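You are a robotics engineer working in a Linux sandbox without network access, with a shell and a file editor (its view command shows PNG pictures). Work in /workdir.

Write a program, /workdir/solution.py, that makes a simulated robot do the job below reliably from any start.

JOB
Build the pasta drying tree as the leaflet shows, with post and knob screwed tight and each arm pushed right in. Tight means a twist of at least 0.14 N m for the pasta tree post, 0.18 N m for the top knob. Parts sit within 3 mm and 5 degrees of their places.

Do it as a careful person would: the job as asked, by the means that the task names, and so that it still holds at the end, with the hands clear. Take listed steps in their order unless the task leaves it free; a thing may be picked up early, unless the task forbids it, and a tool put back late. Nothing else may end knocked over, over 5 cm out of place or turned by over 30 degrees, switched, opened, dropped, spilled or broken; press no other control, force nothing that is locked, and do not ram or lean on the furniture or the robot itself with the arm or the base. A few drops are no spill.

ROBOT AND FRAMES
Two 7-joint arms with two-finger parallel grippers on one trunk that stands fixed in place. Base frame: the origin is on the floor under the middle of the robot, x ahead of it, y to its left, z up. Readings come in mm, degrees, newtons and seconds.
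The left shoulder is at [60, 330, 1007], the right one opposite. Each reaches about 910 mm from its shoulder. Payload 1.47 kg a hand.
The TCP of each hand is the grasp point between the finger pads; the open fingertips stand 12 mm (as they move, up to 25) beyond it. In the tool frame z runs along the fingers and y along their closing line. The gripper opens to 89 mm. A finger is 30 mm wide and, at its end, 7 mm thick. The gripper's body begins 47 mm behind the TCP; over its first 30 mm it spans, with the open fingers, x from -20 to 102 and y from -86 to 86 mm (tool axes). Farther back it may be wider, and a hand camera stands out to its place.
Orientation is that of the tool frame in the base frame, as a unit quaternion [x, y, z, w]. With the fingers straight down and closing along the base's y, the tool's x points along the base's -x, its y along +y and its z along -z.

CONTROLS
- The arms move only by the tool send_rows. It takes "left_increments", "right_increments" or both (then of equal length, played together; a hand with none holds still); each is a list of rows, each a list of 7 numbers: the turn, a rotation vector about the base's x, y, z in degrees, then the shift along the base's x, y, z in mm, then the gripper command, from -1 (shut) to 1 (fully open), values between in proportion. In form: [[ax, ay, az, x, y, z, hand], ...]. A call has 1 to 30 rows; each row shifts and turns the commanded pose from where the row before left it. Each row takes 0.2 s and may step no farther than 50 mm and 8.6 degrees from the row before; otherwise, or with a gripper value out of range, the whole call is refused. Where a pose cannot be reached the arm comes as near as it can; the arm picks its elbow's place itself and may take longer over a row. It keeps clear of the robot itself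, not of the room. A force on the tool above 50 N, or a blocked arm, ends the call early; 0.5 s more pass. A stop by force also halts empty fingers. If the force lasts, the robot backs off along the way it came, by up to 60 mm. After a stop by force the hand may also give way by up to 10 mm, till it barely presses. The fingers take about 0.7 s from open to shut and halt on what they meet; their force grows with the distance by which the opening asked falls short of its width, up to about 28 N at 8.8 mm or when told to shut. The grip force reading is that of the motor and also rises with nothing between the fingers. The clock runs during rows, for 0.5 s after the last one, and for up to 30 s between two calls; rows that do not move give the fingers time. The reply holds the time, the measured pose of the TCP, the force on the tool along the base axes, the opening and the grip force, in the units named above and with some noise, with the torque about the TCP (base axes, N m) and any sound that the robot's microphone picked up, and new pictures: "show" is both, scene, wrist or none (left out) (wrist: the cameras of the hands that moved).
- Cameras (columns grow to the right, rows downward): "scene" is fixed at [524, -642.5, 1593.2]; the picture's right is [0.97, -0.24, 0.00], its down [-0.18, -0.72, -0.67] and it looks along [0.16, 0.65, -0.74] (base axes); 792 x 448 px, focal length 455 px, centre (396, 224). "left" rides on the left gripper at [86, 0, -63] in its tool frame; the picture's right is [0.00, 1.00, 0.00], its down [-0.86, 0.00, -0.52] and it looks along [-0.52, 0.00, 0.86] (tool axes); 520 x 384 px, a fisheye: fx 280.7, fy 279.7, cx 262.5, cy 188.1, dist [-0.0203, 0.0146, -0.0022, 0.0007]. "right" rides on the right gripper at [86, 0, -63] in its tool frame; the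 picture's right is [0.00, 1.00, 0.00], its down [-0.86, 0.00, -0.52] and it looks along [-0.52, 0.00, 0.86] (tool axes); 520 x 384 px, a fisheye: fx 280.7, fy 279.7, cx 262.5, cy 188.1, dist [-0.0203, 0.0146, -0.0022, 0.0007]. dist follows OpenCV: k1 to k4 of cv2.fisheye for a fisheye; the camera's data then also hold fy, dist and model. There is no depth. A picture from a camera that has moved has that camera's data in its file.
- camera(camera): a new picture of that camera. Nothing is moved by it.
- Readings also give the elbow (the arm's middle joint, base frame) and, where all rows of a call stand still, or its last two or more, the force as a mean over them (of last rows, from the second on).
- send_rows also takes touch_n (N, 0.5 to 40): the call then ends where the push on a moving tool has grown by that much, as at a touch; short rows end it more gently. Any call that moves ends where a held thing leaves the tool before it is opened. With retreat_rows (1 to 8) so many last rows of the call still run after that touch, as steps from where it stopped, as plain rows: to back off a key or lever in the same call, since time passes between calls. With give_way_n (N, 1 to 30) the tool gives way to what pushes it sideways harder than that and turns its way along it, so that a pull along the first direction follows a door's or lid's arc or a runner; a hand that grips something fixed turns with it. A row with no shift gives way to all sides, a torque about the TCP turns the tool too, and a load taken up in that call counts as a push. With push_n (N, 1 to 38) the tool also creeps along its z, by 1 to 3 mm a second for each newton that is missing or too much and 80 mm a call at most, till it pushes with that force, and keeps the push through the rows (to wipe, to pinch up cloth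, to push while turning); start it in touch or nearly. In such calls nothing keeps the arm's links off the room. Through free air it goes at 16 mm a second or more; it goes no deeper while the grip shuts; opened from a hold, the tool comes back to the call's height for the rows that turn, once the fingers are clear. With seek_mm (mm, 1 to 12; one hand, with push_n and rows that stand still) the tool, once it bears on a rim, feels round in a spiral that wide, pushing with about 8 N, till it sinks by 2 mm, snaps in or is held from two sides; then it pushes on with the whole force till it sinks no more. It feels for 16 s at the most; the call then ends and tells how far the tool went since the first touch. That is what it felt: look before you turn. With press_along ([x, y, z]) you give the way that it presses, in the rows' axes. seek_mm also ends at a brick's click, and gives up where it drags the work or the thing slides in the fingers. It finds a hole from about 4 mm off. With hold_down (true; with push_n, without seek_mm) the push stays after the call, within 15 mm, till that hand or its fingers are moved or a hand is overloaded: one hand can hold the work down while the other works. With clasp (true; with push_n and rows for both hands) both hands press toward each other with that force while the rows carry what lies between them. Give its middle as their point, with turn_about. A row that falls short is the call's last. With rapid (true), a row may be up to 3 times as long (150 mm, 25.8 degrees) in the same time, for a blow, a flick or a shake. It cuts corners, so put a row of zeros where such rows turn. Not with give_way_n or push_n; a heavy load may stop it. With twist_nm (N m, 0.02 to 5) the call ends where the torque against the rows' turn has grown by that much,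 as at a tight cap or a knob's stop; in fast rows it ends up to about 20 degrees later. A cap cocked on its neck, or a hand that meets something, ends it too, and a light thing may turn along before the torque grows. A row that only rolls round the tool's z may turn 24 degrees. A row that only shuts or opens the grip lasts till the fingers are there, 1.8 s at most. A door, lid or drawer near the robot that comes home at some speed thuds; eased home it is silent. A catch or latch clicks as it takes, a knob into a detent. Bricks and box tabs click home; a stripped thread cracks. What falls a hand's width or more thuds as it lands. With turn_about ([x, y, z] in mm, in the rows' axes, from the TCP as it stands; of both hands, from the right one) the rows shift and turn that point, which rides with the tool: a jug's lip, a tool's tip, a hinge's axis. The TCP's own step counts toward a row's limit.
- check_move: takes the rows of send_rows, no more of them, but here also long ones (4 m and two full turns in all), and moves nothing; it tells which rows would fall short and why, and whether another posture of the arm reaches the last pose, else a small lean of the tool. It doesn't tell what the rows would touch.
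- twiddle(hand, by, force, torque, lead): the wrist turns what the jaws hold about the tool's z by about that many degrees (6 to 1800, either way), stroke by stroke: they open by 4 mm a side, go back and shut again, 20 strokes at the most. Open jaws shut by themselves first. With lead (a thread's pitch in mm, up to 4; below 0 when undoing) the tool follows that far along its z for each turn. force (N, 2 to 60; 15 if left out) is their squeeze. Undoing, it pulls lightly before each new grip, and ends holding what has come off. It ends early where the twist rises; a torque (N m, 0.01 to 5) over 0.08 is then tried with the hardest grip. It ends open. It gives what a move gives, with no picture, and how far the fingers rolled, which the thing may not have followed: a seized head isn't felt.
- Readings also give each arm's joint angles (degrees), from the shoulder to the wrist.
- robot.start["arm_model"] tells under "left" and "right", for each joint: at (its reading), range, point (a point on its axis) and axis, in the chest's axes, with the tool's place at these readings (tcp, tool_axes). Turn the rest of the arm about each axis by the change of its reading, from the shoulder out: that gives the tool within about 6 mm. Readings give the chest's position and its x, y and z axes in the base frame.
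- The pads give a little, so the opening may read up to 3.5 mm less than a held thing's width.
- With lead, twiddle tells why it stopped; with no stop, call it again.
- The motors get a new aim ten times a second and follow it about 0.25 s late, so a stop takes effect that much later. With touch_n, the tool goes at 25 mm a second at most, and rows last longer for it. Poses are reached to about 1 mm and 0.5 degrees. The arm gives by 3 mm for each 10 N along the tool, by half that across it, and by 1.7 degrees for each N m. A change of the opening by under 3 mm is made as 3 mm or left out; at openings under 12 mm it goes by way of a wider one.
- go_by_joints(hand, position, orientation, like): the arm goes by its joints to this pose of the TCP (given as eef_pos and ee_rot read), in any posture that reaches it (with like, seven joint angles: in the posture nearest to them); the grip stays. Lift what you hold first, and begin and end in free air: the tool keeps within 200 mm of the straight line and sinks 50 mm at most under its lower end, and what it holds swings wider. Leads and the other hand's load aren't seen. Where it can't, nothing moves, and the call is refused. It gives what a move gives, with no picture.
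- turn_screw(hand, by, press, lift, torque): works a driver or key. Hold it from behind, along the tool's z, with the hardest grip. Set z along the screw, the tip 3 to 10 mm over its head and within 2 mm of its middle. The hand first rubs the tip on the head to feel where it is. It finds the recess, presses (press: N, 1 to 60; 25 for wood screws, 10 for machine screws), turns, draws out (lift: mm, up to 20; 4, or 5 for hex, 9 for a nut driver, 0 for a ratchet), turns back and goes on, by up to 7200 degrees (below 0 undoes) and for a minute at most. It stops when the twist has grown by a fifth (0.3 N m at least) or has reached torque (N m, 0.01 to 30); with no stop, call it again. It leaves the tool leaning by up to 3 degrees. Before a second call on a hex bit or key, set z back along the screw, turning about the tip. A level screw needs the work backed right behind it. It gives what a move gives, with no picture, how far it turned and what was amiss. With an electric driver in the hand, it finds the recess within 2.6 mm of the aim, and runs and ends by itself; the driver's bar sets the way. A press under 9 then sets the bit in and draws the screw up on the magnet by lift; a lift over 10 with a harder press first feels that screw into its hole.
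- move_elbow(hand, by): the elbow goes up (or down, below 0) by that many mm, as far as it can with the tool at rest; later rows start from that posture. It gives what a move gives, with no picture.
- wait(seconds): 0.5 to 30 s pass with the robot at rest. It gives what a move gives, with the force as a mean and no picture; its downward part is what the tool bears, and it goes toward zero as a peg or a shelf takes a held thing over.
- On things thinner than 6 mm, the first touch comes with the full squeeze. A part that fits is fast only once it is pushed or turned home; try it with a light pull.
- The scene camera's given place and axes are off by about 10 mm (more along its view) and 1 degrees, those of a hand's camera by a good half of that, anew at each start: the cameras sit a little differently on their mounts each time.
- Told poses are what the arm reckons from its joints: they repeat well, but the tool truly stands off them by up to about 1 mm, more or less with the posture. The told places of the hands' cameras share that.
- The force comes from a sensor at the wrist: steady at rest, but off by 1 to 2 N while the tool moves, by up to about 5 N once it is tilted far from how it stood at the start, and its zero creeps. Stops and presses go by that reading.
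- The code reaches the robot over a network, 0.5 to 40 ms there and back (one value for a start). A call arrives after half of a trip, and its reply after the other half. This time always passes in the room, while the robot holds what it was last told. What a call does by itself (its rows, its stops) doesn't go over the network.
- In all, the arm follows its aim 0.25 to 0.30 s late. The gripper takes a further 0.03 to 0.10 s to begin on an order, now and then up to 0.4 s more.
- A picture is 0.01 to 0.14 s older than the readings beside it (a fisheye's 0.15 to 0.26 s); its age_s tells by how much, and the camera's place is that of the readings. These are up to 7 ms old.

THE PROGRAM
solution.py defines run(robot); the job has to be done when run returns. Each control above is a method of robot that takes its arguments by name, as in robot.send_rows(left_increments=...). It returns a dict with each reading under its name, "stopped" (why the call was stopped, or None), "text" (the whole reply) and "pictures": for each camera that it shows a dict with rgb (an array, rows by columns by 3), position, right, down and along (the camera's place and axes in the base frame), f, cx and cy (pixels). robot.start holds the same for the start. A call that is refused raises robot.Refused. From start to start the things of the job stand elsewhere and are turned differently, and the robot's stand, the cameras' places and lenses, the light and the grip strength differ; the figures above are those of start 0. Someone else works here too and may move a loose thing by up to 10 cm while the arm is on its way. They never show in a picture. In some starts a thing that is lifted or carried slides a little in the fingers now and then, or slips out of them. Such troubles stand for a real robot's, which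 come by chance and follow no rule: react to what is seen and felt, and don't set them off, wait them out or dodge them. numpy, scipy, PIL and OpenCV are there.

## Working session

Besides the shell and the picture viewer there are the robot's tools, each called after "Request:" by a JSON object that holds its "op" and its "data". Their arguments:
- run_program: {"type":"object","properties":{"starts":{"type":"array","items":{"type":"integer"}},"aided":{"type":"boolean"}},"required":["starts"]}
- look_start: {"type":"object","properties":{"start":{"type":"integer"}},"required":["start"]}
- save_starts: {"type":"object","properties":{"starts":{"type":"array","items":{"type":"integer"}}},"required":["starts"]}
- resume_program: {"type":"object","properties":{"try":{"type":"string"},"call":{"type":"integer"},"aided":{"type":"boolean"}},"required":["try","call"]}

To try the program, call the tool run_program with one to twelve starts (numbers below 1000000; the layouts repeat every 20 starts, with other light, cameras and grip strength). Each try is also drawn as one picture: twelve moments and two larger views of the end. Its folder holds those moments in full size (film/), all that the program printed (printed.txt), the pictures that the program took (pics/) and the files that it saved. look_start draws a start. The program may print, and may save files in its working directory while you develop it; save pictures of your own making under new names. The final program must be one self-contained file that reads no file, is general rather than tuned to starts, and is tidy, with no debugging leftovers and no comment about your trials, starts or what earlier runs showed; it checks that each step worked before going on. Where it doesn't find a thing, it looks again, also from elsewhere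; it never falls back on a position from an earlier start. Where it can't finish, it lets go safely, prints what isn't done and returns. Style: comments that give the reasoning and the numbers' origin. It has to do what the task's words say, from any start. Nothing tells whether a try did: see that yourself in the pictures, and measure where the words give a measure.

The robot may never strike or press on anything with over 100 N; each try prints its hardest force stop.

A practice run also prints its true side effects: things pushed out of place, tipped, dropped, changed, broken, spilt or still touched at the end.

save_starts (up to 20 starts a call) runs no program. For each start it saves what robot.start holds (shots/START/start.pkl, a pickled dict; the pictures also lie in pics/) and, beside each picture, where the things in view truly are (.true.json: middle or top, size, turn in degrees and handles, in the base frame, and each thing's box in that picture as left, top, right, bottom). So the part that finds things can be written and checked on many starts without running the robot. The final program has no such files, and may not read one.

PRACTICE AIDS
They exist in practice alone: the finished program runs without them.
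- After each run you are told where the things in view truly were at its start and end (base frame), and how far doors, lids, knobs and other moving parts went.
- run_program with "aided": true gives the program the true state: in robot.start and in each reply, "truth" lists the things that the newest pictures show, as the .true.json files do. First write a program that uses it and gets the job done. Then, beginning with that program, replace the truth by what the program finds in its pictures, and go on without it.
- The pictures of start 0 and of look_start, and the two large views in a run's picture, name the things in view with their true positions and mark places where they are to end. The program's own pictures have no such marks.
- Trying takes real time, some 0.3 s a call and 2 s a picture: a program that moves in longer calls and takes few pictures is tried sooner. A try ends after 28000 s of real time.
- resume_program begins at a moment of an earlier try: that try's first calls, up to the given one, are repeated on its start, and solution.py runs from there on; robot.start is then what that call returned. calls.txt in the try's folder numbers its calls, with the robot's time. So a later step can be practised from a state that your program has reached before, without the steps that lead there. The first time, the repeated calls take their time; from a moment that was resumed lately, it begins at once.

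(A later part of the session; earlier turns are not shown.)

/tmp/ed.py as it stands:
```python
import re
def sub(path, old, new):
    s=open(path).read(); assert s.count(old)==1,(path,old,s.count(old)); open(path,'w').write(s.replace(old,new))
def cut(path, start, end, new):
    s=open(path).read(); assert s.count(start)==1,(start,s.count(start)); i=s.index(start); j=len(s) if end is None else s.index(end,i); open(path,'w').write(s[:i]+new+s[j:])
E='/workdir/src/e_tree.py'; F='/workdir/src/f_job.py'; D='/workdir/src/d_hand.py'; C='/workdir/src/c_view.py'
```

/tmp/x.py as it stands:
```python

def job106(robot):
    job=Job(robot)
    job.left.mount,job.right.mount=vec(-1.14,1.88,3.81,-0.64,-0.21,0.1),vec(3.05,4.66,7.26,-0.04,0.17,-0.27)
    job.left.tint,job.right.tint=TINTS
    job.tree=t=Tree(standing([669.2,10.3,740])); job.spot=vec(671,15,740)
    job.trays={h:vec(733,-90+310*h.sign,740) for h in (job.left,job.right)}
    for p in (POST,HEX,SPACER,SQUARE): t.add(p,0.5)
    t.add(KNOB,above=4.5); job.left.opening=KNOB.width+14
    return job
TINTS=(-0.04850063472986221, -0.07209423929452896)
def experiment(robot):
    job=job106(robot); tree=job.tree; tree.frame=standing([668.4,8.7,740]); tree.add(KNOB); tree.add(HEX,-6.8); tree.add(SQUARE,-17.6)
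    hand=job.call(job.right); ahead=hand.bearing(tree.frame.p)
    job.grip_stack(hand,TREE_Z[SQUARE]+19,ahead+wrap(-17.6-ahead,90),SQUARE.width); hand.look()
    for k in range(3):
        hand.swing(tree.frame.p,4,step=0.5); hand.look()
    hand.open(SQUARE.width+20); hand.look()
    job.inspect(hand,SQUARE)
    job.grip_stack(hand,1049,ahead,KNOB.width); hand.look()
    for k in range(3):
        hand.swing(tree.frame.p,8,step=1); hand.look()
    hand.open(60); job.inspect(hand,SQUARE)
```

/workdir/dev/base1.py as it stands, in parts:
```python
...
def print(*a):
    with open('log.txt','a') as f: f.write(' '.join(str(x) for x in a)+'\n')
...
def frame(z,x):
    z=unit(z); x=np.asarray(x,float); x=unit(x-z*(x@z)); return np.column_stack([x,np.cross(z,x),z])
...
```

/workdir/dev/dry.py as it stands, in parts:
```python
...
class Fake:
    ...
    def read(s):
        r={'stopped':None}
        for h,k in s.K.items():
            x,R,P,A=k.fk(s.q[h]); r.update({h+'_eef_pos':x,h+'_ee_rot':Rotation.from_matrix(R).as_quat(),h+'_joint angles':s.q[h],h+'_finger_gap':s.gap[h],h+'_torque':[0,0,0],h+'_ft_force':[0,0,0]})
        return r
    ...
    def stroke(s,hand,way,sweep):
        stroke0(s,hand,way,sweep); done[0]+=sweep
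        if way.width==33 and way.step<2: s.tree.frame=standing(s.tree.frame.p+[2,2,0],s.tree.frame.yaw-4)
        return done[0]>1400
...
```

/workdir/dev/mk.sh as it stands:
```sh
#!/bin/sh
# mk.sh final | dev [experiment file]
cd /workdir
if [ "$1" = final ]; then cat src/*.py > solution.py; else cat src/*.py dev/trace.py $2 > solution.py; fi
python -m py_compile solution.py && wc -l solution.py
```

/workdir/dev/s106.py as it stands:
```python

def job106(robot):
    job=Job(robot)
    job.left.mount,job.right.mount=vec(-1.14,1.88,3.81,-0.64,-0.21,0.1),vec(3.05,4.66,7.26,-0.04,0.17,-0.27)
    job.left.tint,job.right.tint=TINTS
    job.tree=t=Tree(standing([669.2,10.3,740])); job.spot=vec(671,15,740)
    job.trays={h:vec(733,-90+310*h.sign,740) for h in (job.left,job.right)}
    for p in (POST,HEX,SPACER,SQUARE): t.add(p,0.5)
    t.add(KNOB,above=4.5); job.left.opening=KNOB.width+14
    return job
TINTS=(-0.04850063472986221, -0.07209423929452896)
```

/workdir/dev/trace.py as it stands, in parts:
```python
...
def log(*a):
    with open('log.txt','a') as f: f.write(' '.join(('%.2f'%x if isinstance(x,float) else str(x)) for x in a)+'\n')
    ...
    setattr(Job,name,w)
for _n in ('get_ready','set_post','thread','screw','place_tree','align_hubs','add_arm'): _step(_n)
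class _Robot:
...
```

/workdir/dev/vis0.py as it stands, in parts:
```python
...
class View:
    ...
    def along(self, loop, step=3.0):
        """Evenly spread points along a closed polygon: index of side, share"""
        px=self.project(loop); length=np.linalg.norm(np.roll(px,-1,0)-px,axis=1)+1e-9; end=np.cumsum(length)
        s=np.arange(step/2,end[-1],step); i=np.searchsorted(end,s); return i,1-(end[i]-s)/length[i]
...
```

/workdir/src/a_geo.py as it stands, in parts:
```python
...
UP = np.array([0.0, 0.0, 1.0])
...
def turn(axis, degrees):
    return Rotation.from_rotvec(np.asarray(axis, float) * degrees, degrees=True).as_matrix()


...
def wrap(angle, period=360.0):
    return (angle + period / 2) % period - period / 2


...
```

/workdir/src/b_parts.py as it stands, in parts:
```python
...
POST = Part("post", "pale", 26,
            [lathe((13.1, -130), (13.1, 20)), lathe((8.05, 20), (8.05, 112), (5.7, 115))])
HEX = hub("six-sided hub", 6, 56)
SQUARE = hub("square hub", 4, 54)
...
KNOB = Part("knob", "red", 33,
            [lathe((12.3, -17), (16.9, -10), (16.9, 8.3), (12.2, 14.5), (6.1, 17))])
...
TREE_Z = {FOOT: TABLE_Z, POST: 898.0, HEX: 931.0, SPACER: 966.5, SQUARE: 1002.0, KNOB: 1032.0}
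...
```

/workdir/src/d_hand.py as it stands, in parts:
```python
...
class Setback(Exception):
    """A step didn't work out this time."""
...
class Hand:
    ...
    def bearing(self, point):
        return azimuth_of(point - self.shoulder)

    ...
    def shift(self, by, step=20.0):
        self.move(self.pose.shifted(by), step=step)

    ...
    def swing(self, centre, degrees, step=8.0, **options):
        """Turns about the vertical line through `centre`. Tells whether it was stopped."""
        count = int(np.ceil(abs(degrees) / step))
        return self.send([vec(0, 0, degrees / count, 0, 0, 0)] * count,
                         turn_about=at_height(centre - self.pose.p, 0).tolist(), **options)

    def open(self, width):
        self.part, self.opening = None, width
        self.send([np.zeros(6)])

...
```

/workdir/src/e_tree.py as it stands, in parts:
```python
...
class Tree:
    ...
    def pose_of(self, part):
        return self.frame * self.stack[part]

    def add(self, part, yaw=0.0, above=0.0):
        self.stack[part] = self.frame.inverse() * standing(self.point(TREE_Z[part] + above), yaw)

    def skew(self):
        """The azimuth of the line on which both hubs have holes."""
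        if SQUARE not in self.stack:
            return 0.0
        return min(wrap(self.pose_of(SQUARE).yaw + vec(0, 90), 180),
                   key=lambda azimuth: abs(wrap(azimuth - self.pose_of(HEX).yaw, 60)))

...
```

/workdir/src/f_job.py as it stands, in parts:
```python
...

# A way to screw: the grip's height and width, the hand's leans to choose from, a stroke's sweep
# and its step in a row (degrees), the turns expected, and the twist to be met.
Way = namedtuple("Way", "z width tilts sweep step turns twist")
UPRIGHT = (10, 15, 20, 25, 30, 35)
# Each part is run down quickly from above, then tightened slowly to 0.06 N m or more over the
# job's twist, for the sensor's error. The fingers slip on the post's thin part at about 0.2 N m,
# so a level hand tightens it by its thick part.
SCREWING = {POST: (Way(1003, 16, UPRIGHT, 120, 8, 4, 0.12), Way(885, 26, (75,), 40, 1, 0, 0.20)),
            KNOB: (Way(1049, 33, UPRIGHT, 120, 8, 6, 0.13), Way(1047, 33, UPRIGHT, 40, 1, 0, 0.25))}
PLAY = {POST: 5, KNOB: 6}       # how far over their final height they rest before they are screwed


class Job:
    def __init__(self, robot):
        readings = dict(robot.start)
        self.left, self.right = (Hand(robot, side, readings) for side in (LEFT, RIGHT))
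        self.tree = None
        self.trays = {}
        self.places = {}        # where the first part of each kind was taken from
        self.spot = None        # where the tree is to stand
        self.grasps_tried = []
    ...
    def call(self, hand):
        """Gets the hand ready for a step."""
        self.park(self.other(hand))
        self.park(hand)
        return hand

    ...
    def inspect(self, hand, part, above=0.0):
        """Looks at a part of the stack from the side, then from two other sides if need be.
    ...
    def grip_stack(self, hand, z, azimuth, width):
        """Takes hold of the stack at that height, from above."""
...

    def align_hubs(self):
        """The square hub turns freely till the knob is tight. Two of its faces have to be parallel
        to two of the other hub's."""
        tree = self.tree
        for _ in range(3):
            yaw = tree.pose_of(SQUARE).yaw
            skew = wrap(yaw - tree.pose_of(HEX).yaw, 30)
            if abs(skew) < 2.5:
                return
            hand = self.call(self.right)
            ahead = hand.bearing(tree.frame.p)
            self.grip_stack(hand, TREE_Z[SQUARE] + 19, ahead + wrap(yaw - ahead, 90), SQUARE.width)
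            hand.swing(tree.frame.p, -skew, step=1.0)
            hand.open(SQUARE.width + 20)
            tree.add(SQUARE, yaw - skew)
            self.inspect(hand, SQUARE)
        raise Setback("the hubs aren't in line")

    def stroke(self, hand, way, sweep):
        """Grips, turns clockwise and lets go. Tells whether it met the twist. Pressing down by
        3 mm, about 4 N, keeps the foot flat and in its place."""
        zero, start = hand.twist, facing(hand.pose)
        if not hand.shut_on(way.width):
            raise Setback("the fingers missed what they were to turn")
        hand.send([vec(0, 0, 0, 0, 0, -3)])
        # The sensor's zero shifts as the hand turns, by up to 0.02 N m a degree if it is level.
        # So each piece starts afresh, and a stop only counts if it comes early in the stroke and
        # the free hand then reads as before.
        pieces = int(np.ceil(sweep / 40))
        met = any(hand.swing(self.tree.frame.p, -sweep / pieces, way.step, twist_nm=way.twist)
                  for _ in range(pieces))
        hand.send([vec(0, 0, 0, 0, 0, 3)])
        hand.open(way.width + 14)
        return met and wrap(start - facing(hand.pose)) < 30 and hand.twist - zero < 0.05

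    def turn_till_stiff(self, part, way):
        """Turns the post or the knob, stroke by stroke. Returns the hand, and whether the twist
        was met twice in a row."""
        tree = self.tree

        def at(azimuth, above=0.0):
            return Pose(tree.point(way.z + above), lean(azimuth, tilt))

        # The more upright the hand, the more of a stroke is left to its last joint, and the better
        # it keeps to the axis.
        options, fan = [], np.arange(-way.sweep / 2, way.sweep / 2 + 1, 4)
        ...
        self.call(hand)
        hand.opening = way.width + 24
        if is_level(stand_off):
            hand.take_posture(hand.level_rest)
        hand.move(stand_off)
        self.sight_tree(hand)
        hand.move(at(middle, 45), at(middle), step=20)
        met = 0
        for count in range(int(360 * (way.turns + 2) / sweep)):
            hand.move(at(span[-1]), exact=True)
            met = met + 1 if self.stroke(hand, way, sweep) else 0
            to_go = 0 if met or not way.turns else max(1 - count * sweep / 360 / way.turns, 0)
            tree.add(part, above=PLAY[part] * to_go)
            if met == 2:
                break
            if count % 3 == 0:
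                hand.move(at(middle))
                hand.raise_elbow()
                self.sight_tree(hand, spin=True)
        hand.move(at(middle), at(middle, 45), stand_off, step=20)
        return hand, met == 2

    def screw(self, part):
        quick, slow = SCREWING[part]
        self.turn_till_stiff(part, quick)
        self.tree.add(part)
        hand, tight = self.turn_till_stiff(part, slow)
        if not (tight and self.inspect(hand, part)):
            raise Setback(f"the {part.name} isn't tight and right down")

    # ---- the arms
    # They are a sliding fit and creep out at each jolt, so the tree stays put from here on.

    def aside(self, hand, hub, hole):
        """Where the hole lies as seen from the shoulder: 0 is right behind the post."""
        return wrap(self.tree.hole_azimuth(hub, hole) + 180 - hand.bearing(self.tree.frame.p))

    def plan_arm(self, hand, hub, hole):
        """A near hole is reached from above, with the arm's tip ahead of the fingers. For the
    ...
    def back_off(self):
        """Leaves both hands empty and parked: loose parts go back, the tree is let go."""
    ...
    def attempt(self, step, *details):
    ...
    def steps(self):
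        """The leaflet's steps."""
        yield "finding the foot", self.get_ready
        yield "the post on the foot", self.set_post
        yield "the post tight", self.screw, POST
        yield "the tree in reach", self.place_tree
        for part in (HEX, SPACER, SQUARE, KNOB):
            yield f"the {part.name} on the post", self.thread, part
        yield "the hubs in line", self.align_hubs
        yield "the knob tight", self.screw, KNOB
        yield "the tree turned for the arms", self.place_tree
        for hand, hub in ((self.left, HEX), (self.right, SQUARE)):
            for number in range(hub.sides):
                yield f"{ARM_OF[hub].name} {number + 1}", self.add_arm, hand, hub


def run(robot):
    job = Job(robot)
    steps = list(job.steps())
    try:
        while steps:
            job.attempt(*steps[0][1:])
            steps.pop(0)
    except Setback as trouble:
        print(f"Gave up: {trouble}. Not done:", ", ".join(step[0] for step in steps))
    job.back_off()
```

```bash
cd /workdir && cat > /tmp/e2.py <<'EOF'
exec(open('/tmp/ed.py').read())
sub(E,'''    def skew(self):
''','''    def slack(self, part):
        """How far a part of the stack stands over its final height."""
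        return self.pose_of(part).p[2] - TREE_Z[part]

    def mismatch(self):
        """By how much the square hub is turned from having two faces parallel to the other's."""
        return wrap(self.pose_of(SQUARE).yaw - self.pose_of(HEX).yaw, 30)

    def skew(self):
''')
cut(F,'# A way to screw:','class Job:','''# A way to screw: the grip's height and width, the hand's leans to choose from, a stroke's sweep
# and its step in a row (degrees), and the twist to be met.
Way = namedtuple("Way", "z width tilts sweep step twist")
UPRIGHT = (10, 15, 20, 25, 30, 35)
# Each part is run down quickly from above, then tightened slowly to 0.06 N m or more over the
# job's twist, for the sensor's error. The fingers slip on the post's thin part at about 0.2 N m,
# so a level hand tightens it by its thick part.
QUICK = {POST: Way(1003, 16, UPRIGHT, 120, 8, 0.12), KNOB: Way(1049, 33, UPRIGHT, 120, 8, 0.13)}
SLOW = {POST: Way(885, 26, (75,), 40, 1, 0.20), KNOB: Way(1047, 33, UPRIGHT, 40, 1, 0.25)}
# Measured on the threads: how far over their final height the parts rest before they are screwed,
# and how far they sink in a turn.
PLAY, PITCH = {POST: 5, KNOB: 6}, {POST: 1.25, KNOB: 1.0}


''')
cut(F,'    def align_hubs(self):','    def stroke(self','''    def align_hubs(self):
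        """Turns the square hub into line. One that takes more than a light twist is clamped,
        and would turn the post along."""
        tree = self.tree
        for _ in range(3):
            yaw, mismatch = tree.pose_of(SQUARE).yaw, tree.mismatch()
            if abs(mismatch) < 2.5:
                return
            hand = self.call(self.right)
            ahead = hand.bearing(tree.frame.p)
            self.grip_stack(hand, TREE_Z[SQUARE] + 19, ahead + wrap(yaw - ahead, 90), SQUARE.width)
            if not hand.swing(tree.frame.p, -mismatch, step=1.0, twist_nm=0.12):
                tree.add(SQUARE, yaw - mismatch)
            hand.open(SQUARE.width + 20)
            self.inspect(hand, SQUARE)
        raise Setback("the hubs aren't in line")

''')
sub(F,'''    def turn_till_stiff(self, part, way):
        """Turns the post or the knob, stroke by stroke. Returns the hand, and whether the twist
        was met twice in a row."""''','''    def turn_till_stiff(self, part, way, turns):
        """Turns the post or the knob, stroke by stroke, by so many turns at most. Returns the
        hand, and whether the twist was met twice in a row."""''')
sub(F,'''range(int(360 * (way.turns + 2) / sweep))''','''range(int(360 * turns / sweep))''')
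sub(F,'''            to_go = 0 if met or not way.turns else max(1 - count * sweep / 360 / way.turns, 0)
            tree.add(part, above=PLAY[part] * to_go)
''','''            tree.add(part, above=max(tree.slack(part) - PITCH[part] * sweep / 360, 0))
''')
cut(F,'    def screw(self, part):','    # ---- the arms','''    def run_knob_down(self):
        """The hubs turn freely till the knob clamps them, and once it does, undoing it would undo
        the post. So it stops a third of a turn short, for a last look at them."""
        turns = self.tree.slack(KNOB) / PITCH[KNOB] - 0.3
        hand, _ = self.turn_till_stiff(KNOB, QUICK[KNOB], turns)
        if not self.inspect(hand, KNOB):
            self.tree.add(KNOB, above=PLAY[KNOB])
            raise Setback("the knob hasn't gone down")

    def screw(self, part):
        """Each of the two ways has two turns to spare."""
        self.turn_till_stiff(part, QUICK[part], PLAY[part] / PITCH[part] + 2)
        self.tree.add(part)
        hand, tight = self.turn_till_stiff(part, SLOW[part], 2)
        if not (tight and self.inspect(hand, part)):
            raise Setback(f"the {part.name} isn't tight and right down")

''')
sub(F,'''        yield "the hubs in line", self.align_hubs
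''','''        yield "the knob run down", self.run_knob_down
        yield "the hubs in line", self.align_hubs
''')
sub(F,'''", ".join(step[0] for step in steps))
''','''", ".join(step[0] for step in steps))
    if not steps and abs(job.tree.mismatch()) > 5:
        print("Not done: the hubs in line. They shifted as the knob clamped them.")
''')
EOF
python /tmp/e2.py && sed -i "s/'thread','screw',/'thread','run_knob_down','screw',/" dev/trace.py && awk 'length>100 {print FILENAME":"FNR": "length}' src/*.py; grep -n "SCREWING\|way.turns" src/*.py dev/*.py | head; cat dev/s106.py > /tmp/x.py; cat >> /tmp/x.py <<'EOF'
def experiment(robot):
    job=job106(robot); job.tree.add(KNOB,above=6-4/3)
    h=job.left; h.shift(45*UP)
    for step in list(job.steps())[8:12]: log('##',step[0]); job.attempt(*step[1:])
    log('mismatch',job.tree.mismatch()); job.back_off()
EOF
dev/mk.sh dev /tmp/x.py
```

```text
1931 solution.py
```

Request:
{"op": "resume_program", "data": {"try": "044_start106", "call": 483, "aided": true}}

```text
start 106: the program ran to its end; ended at 1054 s after 273 calls; force stops 0; side effects: none; picture: runs/047_start106/film.png
truly, at the start (base frame, mm): pasta tree foot middle [733.0, -90.0, 761.0], turned -91.0 degrees; six-sided hub middle [652.0, -266.0, 757.0], turned -90.0 degrees; long drying arm middle [735.0, 389.0, 761.0], turned 2.0 degrees; long drying arm middle [736.0, 354.0, 761.0], turned 2.0 degrees; long drying arm middle [737.0, 319.0, 761.0], turned 2.0 degrees; long drying arm middle [739.0, 284.0, 761.0], turned 2.0 degrees; long drying arm middle [740.0, 249.0, 761.0], turned 2.0 degrees; long drying arm middle [741.0, 214.0, 761.0], turned 2.0 degrees; square hub middle [752.0, -265.0, 757.0], turned -90.0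 degrees; short drying arm middle [687.0, -361.0, 761.0], turned 0.0 degrees; short drying arm middle [687.0, -396.0, 761.0], turned 0.0 degrees; short drying arm middle [687.0, -431.0, 761.0], turned 0.0 degrees; short drying arm middle [687.0, -466.0, 761.0], turned 0.0 degrees; spacer sleeve middle [847.0, -265.0, 766.0], turned -90.0 degrees; pasta tree post middle [742.0, 168.0, 766.0], turned -88.0 degrees; top knob middle [847.0, -355.0, 761.0], turned -90.0 degrees
truly, at the end (base frame, mm): pasta tree foot middle [674.0, 15.0, 761.0], turned -144.0 degrees; six-sided hub middle [675.0, 14.0, 931.0], turned -120.0 degrees; long drying arm middle [735.0, 389.0, 761.0], turned 2.0 degrees; long drying arm middle [736.0, 354.0, 761.0], turned 2.0 degrees; long drying arm middle [737.0, 319.0, 761.0], turned 2.0 degrees; long drying arm middle [739.0, 284.0, 761.0], turned 2.0 degrees; long drying arm middle [740.0, 249.0, 761.0], turned 2.0 degrees; long drying arm middle [741.0, 214.0, 761.0], turned 2.0 degrees; square hub middle [675.0, 15.0, 1002.0], turned -180.0 degrees; short drying arm middle [687.0, -361.0, 761.0], turned 0.0 degrees; short drying arm middle [687.0, -396.0, 761.0], turned 0.0 degrees; short drying arm middle [687.0, -431.0, 761.0], turned 0.0 degrees; short drying arm middle [687.0, -466.0, 761.0], turned 0.0 degrees; spacer sleeve middle [674.0, 15.0, 967.0], turned -124.0 degrees; pasta tree post middle [674.0, 15.0, 898.0], turned -171.0 degrees; top knob middle [674.0, 15.0, 1032.0], turned -128.0 degrees
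```

```bash
cd /workdir && sed 's/  */ /g; s/ J [-0-9 ]*//; s/ t0;/;/g' runs/047_start106/log.txt | grep -E "##|align_hubs|grip_stack.shut|STOP|TRUE|SETB|Trace|Error|height|mismatch|NEAR|FAR" | cut -c1-165
```

```text
## the knob run down
 TRUE foot [669 10 761] y-93; six- [669 10 931] y-60; squa [ 669 11 1002] y-89; spac [670 10 967] y-65; post [669 10 898] y-112; top [ 669 10 1037] y-179;
 TRUE foot [669 10 761] y-93; six- [669 10 931] y-60; squa [ 669 10 1002] y-90; spac [670 10 967] y-65; post [669 10 898] y-112; top [ 669 10 1036] y59;
 TRUE foot [669 10 761] y-93; six- [669 10 931] y-60; squa [ 669 11 1002] y-115; spac [669 10 967] y-64; post [669 10 898] y-112; top [ 669 10 1035] y60;
 TRUE foot [669 10 761] y-93; six- [669 10 931] y-60; squa [ 669 11 1002] y-115; spac [669 10 967] y-64; post [669 10 898] y-112; top [ 669 10 1034] y59;
 TRUE foot [669 10 761] y-93; six- [669 10 931] y-60; squa [ 669 11 1002] y-115; spac [669 10 967] y-64; post [669 10 898] y-112; top [ 669 10 1033] y59;
 TRUE foot [669 10 761] y-93; six- [669 10 931] y-60; squa [ 669 11 1002] y-115; spac [669 10 967] y-64; post [669 10 898] y-112; top [ 669 10 1032] y58;
 TRUE foot [669 10 761] y-93; six- [669 10 931] y-60; squa [ 669 11 1002] y-115; spac [669 10 967] y-64; post [669 10 898] y-112; top [ 669 10 1032] y58;
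 height knob 1032.49 true 1032.00 hub yaw err 0.4 -0.0
## the hubs in line
== STEP align_hubs call 164 t 896.50
 TRUE foot [669 10 761] y-93; six- [669 10 931] y-60; squa [ 669 11 1002] y-115; spac [669 10 967] y-64; post [669 10 898] y-112; top [ 669 10 1032] y58;
 grip_stack.shut_on r t908 [ 669.8 11.1 1020.8] az65.1 F [-1.3 0.7 0.4] Tz-0.15 g54.1
 align_hubs.swing r t909 [ 669.5 11.1 1020.7] az60.7 F [-1.4 1. 0.4] Tz-0.17 g54.1
 align_hubs.open r t910 [ 669.4 11.1 1020.7] az60.7 F [-1.4 1. 0.4] Tz-0.16 g74.5
 TRUE foot [669 10 761] y-93; six- [669 10 931] y-60; squa [ 669 10 1002] y-120; spac [669 10 967] y-64; post [669 10 898] y-112; top [ 669 10 1032] y58;
 height square hub 1001.96 true 1002.00 hub yaw err -0.0 0.5
## the knob tight
 TRUE foot [669 10 761] y-93; six- [669 10 931] y-60; squa [ 669 10 1002] y-120; spac [669 10 967] y-64; post [669 10 898] y-112; top [ 669 10 1032] y58;
 TRUE foot [669 10 761] y-93; six- [669 10 931] y-60; squa [ 669 11 1002] y-120; spac [669 10 967] y-64; post [669 10 898] y-112; top [ 669 10 1032] y-55;
 stroke.<genexpr> l t951 [ 669.3 9.8 1048.6] az30.7 F [-0.9 -0.2 1.7] Tz-0.05 g34.0STOP stopped in row 2 (left hand): the torque grew by the amount 
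 stroke.<genexpr> l t960 [ 669.6 10.2 1049.3] az30.7 F [-1.2 0. 1.4] Tz-0.12 g34.0STOP stopped in row 2 (left hand): the torque grew by the amount 
 TRUE foot [668 10 761] y-91; six- [668 10 931] y-58; squa [ 668 10 1002] y-118; spac [668 10 967] y-63; post [668 10 898] y-110; top [ 668 10 1032] y-58;
 stroke.<genexpr> l t990 [ 669. 9. 1046.1] az-31.8 F [-0.2 -0.1 0.7] Tz-0.19 g32.5STOP stopped in row 26 (left hand): the torque grew by the amount
 TRUE foot [668 10 761] y-91; six- [668 10 931] y-62; squa [ 668 10 1002] y-122; spac [668 10 967] y-67; post [668 10 898] y-114; top [ 668 10 1032] y-68;
 stroke.<genexpr> l t1004 [ 669. 9.2 1047.3] az-15.0 F [-0.5 0.1 0.9] Tz0.00 g33.7STOP stopped in row 9 (left hand): the torque grew by the amount 
 TRUE foot [668 10 761] y-91; six- [668 10 931] y-66; squa [ 668 10 1002] y-126; spac [668 10 967] y-71; post [668 10 898] y-118; top [ 668 10 1032] y-75;
 height knob 1032.28 true 1032.00 hub yaw err -0.1 -0.1
## the tree turned for the arms
 TRUE foot [668 10 761] y-91; six- [668 10 931] y-66; squa [ 668 10 1002] y-126; spac [668 10 967] y-71; post [668 10 898] y-118; top [ 668 10 1032] y-75;
 grip_stack.shut_on l t1025 [ 669.2 9.6 1046.5] az-1.1 F [-1.5 -0.9 0. ] Tz-0.01 g32.5
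 TRUE foot [674 15 761] y-144; six- [675 14 931] y-120; squa [ 675 15 1002] y-180; spac [674 15 967] y-124; post [674 15 898] y-171; top [ 674 15 1032] y-128;
 height knob 1032.06 true 1032.00 hub yaw err 0.4 0.5
mismatch 0.16
```

```bash
cd /workdir && dev/mk.sh final && cp -r src old/src_v11 && cp solution.py old/solution_v11.py && grep -c "TRACE\|pickle\|open('" solution.py; timeout 400 python dev/dry.py 0 6 13 | cut -c1-150; tail -32 solution.py
```

```text
1774 solution.py
0
                if not tries_left:
                    raise

    def steps(self):
        """The leaflet's steps."""
        yield "finding the foot", self.get_ready
        yield "the post on the foot", self.set_post
        yield "the post tight", self.screw, POST
        yield "the tree in reach", self.place_tree
        for part in (HEX, SPACER, SQUARE, KNOB):
            yield f"the {part.name} on the post", self.thread, part
        yield "the knob run down", self.run_knob_down
        yield "the hubs in line", self.align_hubs
        yield "the knob tight", self.screw, KNOB
        yield "the tree turned for the arms", self.place_tree
        for hand, hub in ((self.left, HEX), (self.right, SQUARE)):
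            for number in range(hub.sides):
                yield f"{ARM_OF[hub].name} {number + 1}", self.add_arm, hand, hub


def run(robot):
    job = Job(robot)
    steps = list(job.steps())
    try:
        while steps:
            job.attempt(*steps[0][1:])
            steps.pop(0)
    except Setback as trouble:
        print(f"Gave up: {trouble}. Not done:", ", ".join(step[0] for step in steps))
    if not steps and abs(job.tree.mismatch()) > 5:
        print("Not done: the hubs in line. They shifted as the knob clamped them.")
    job.back_off()
```

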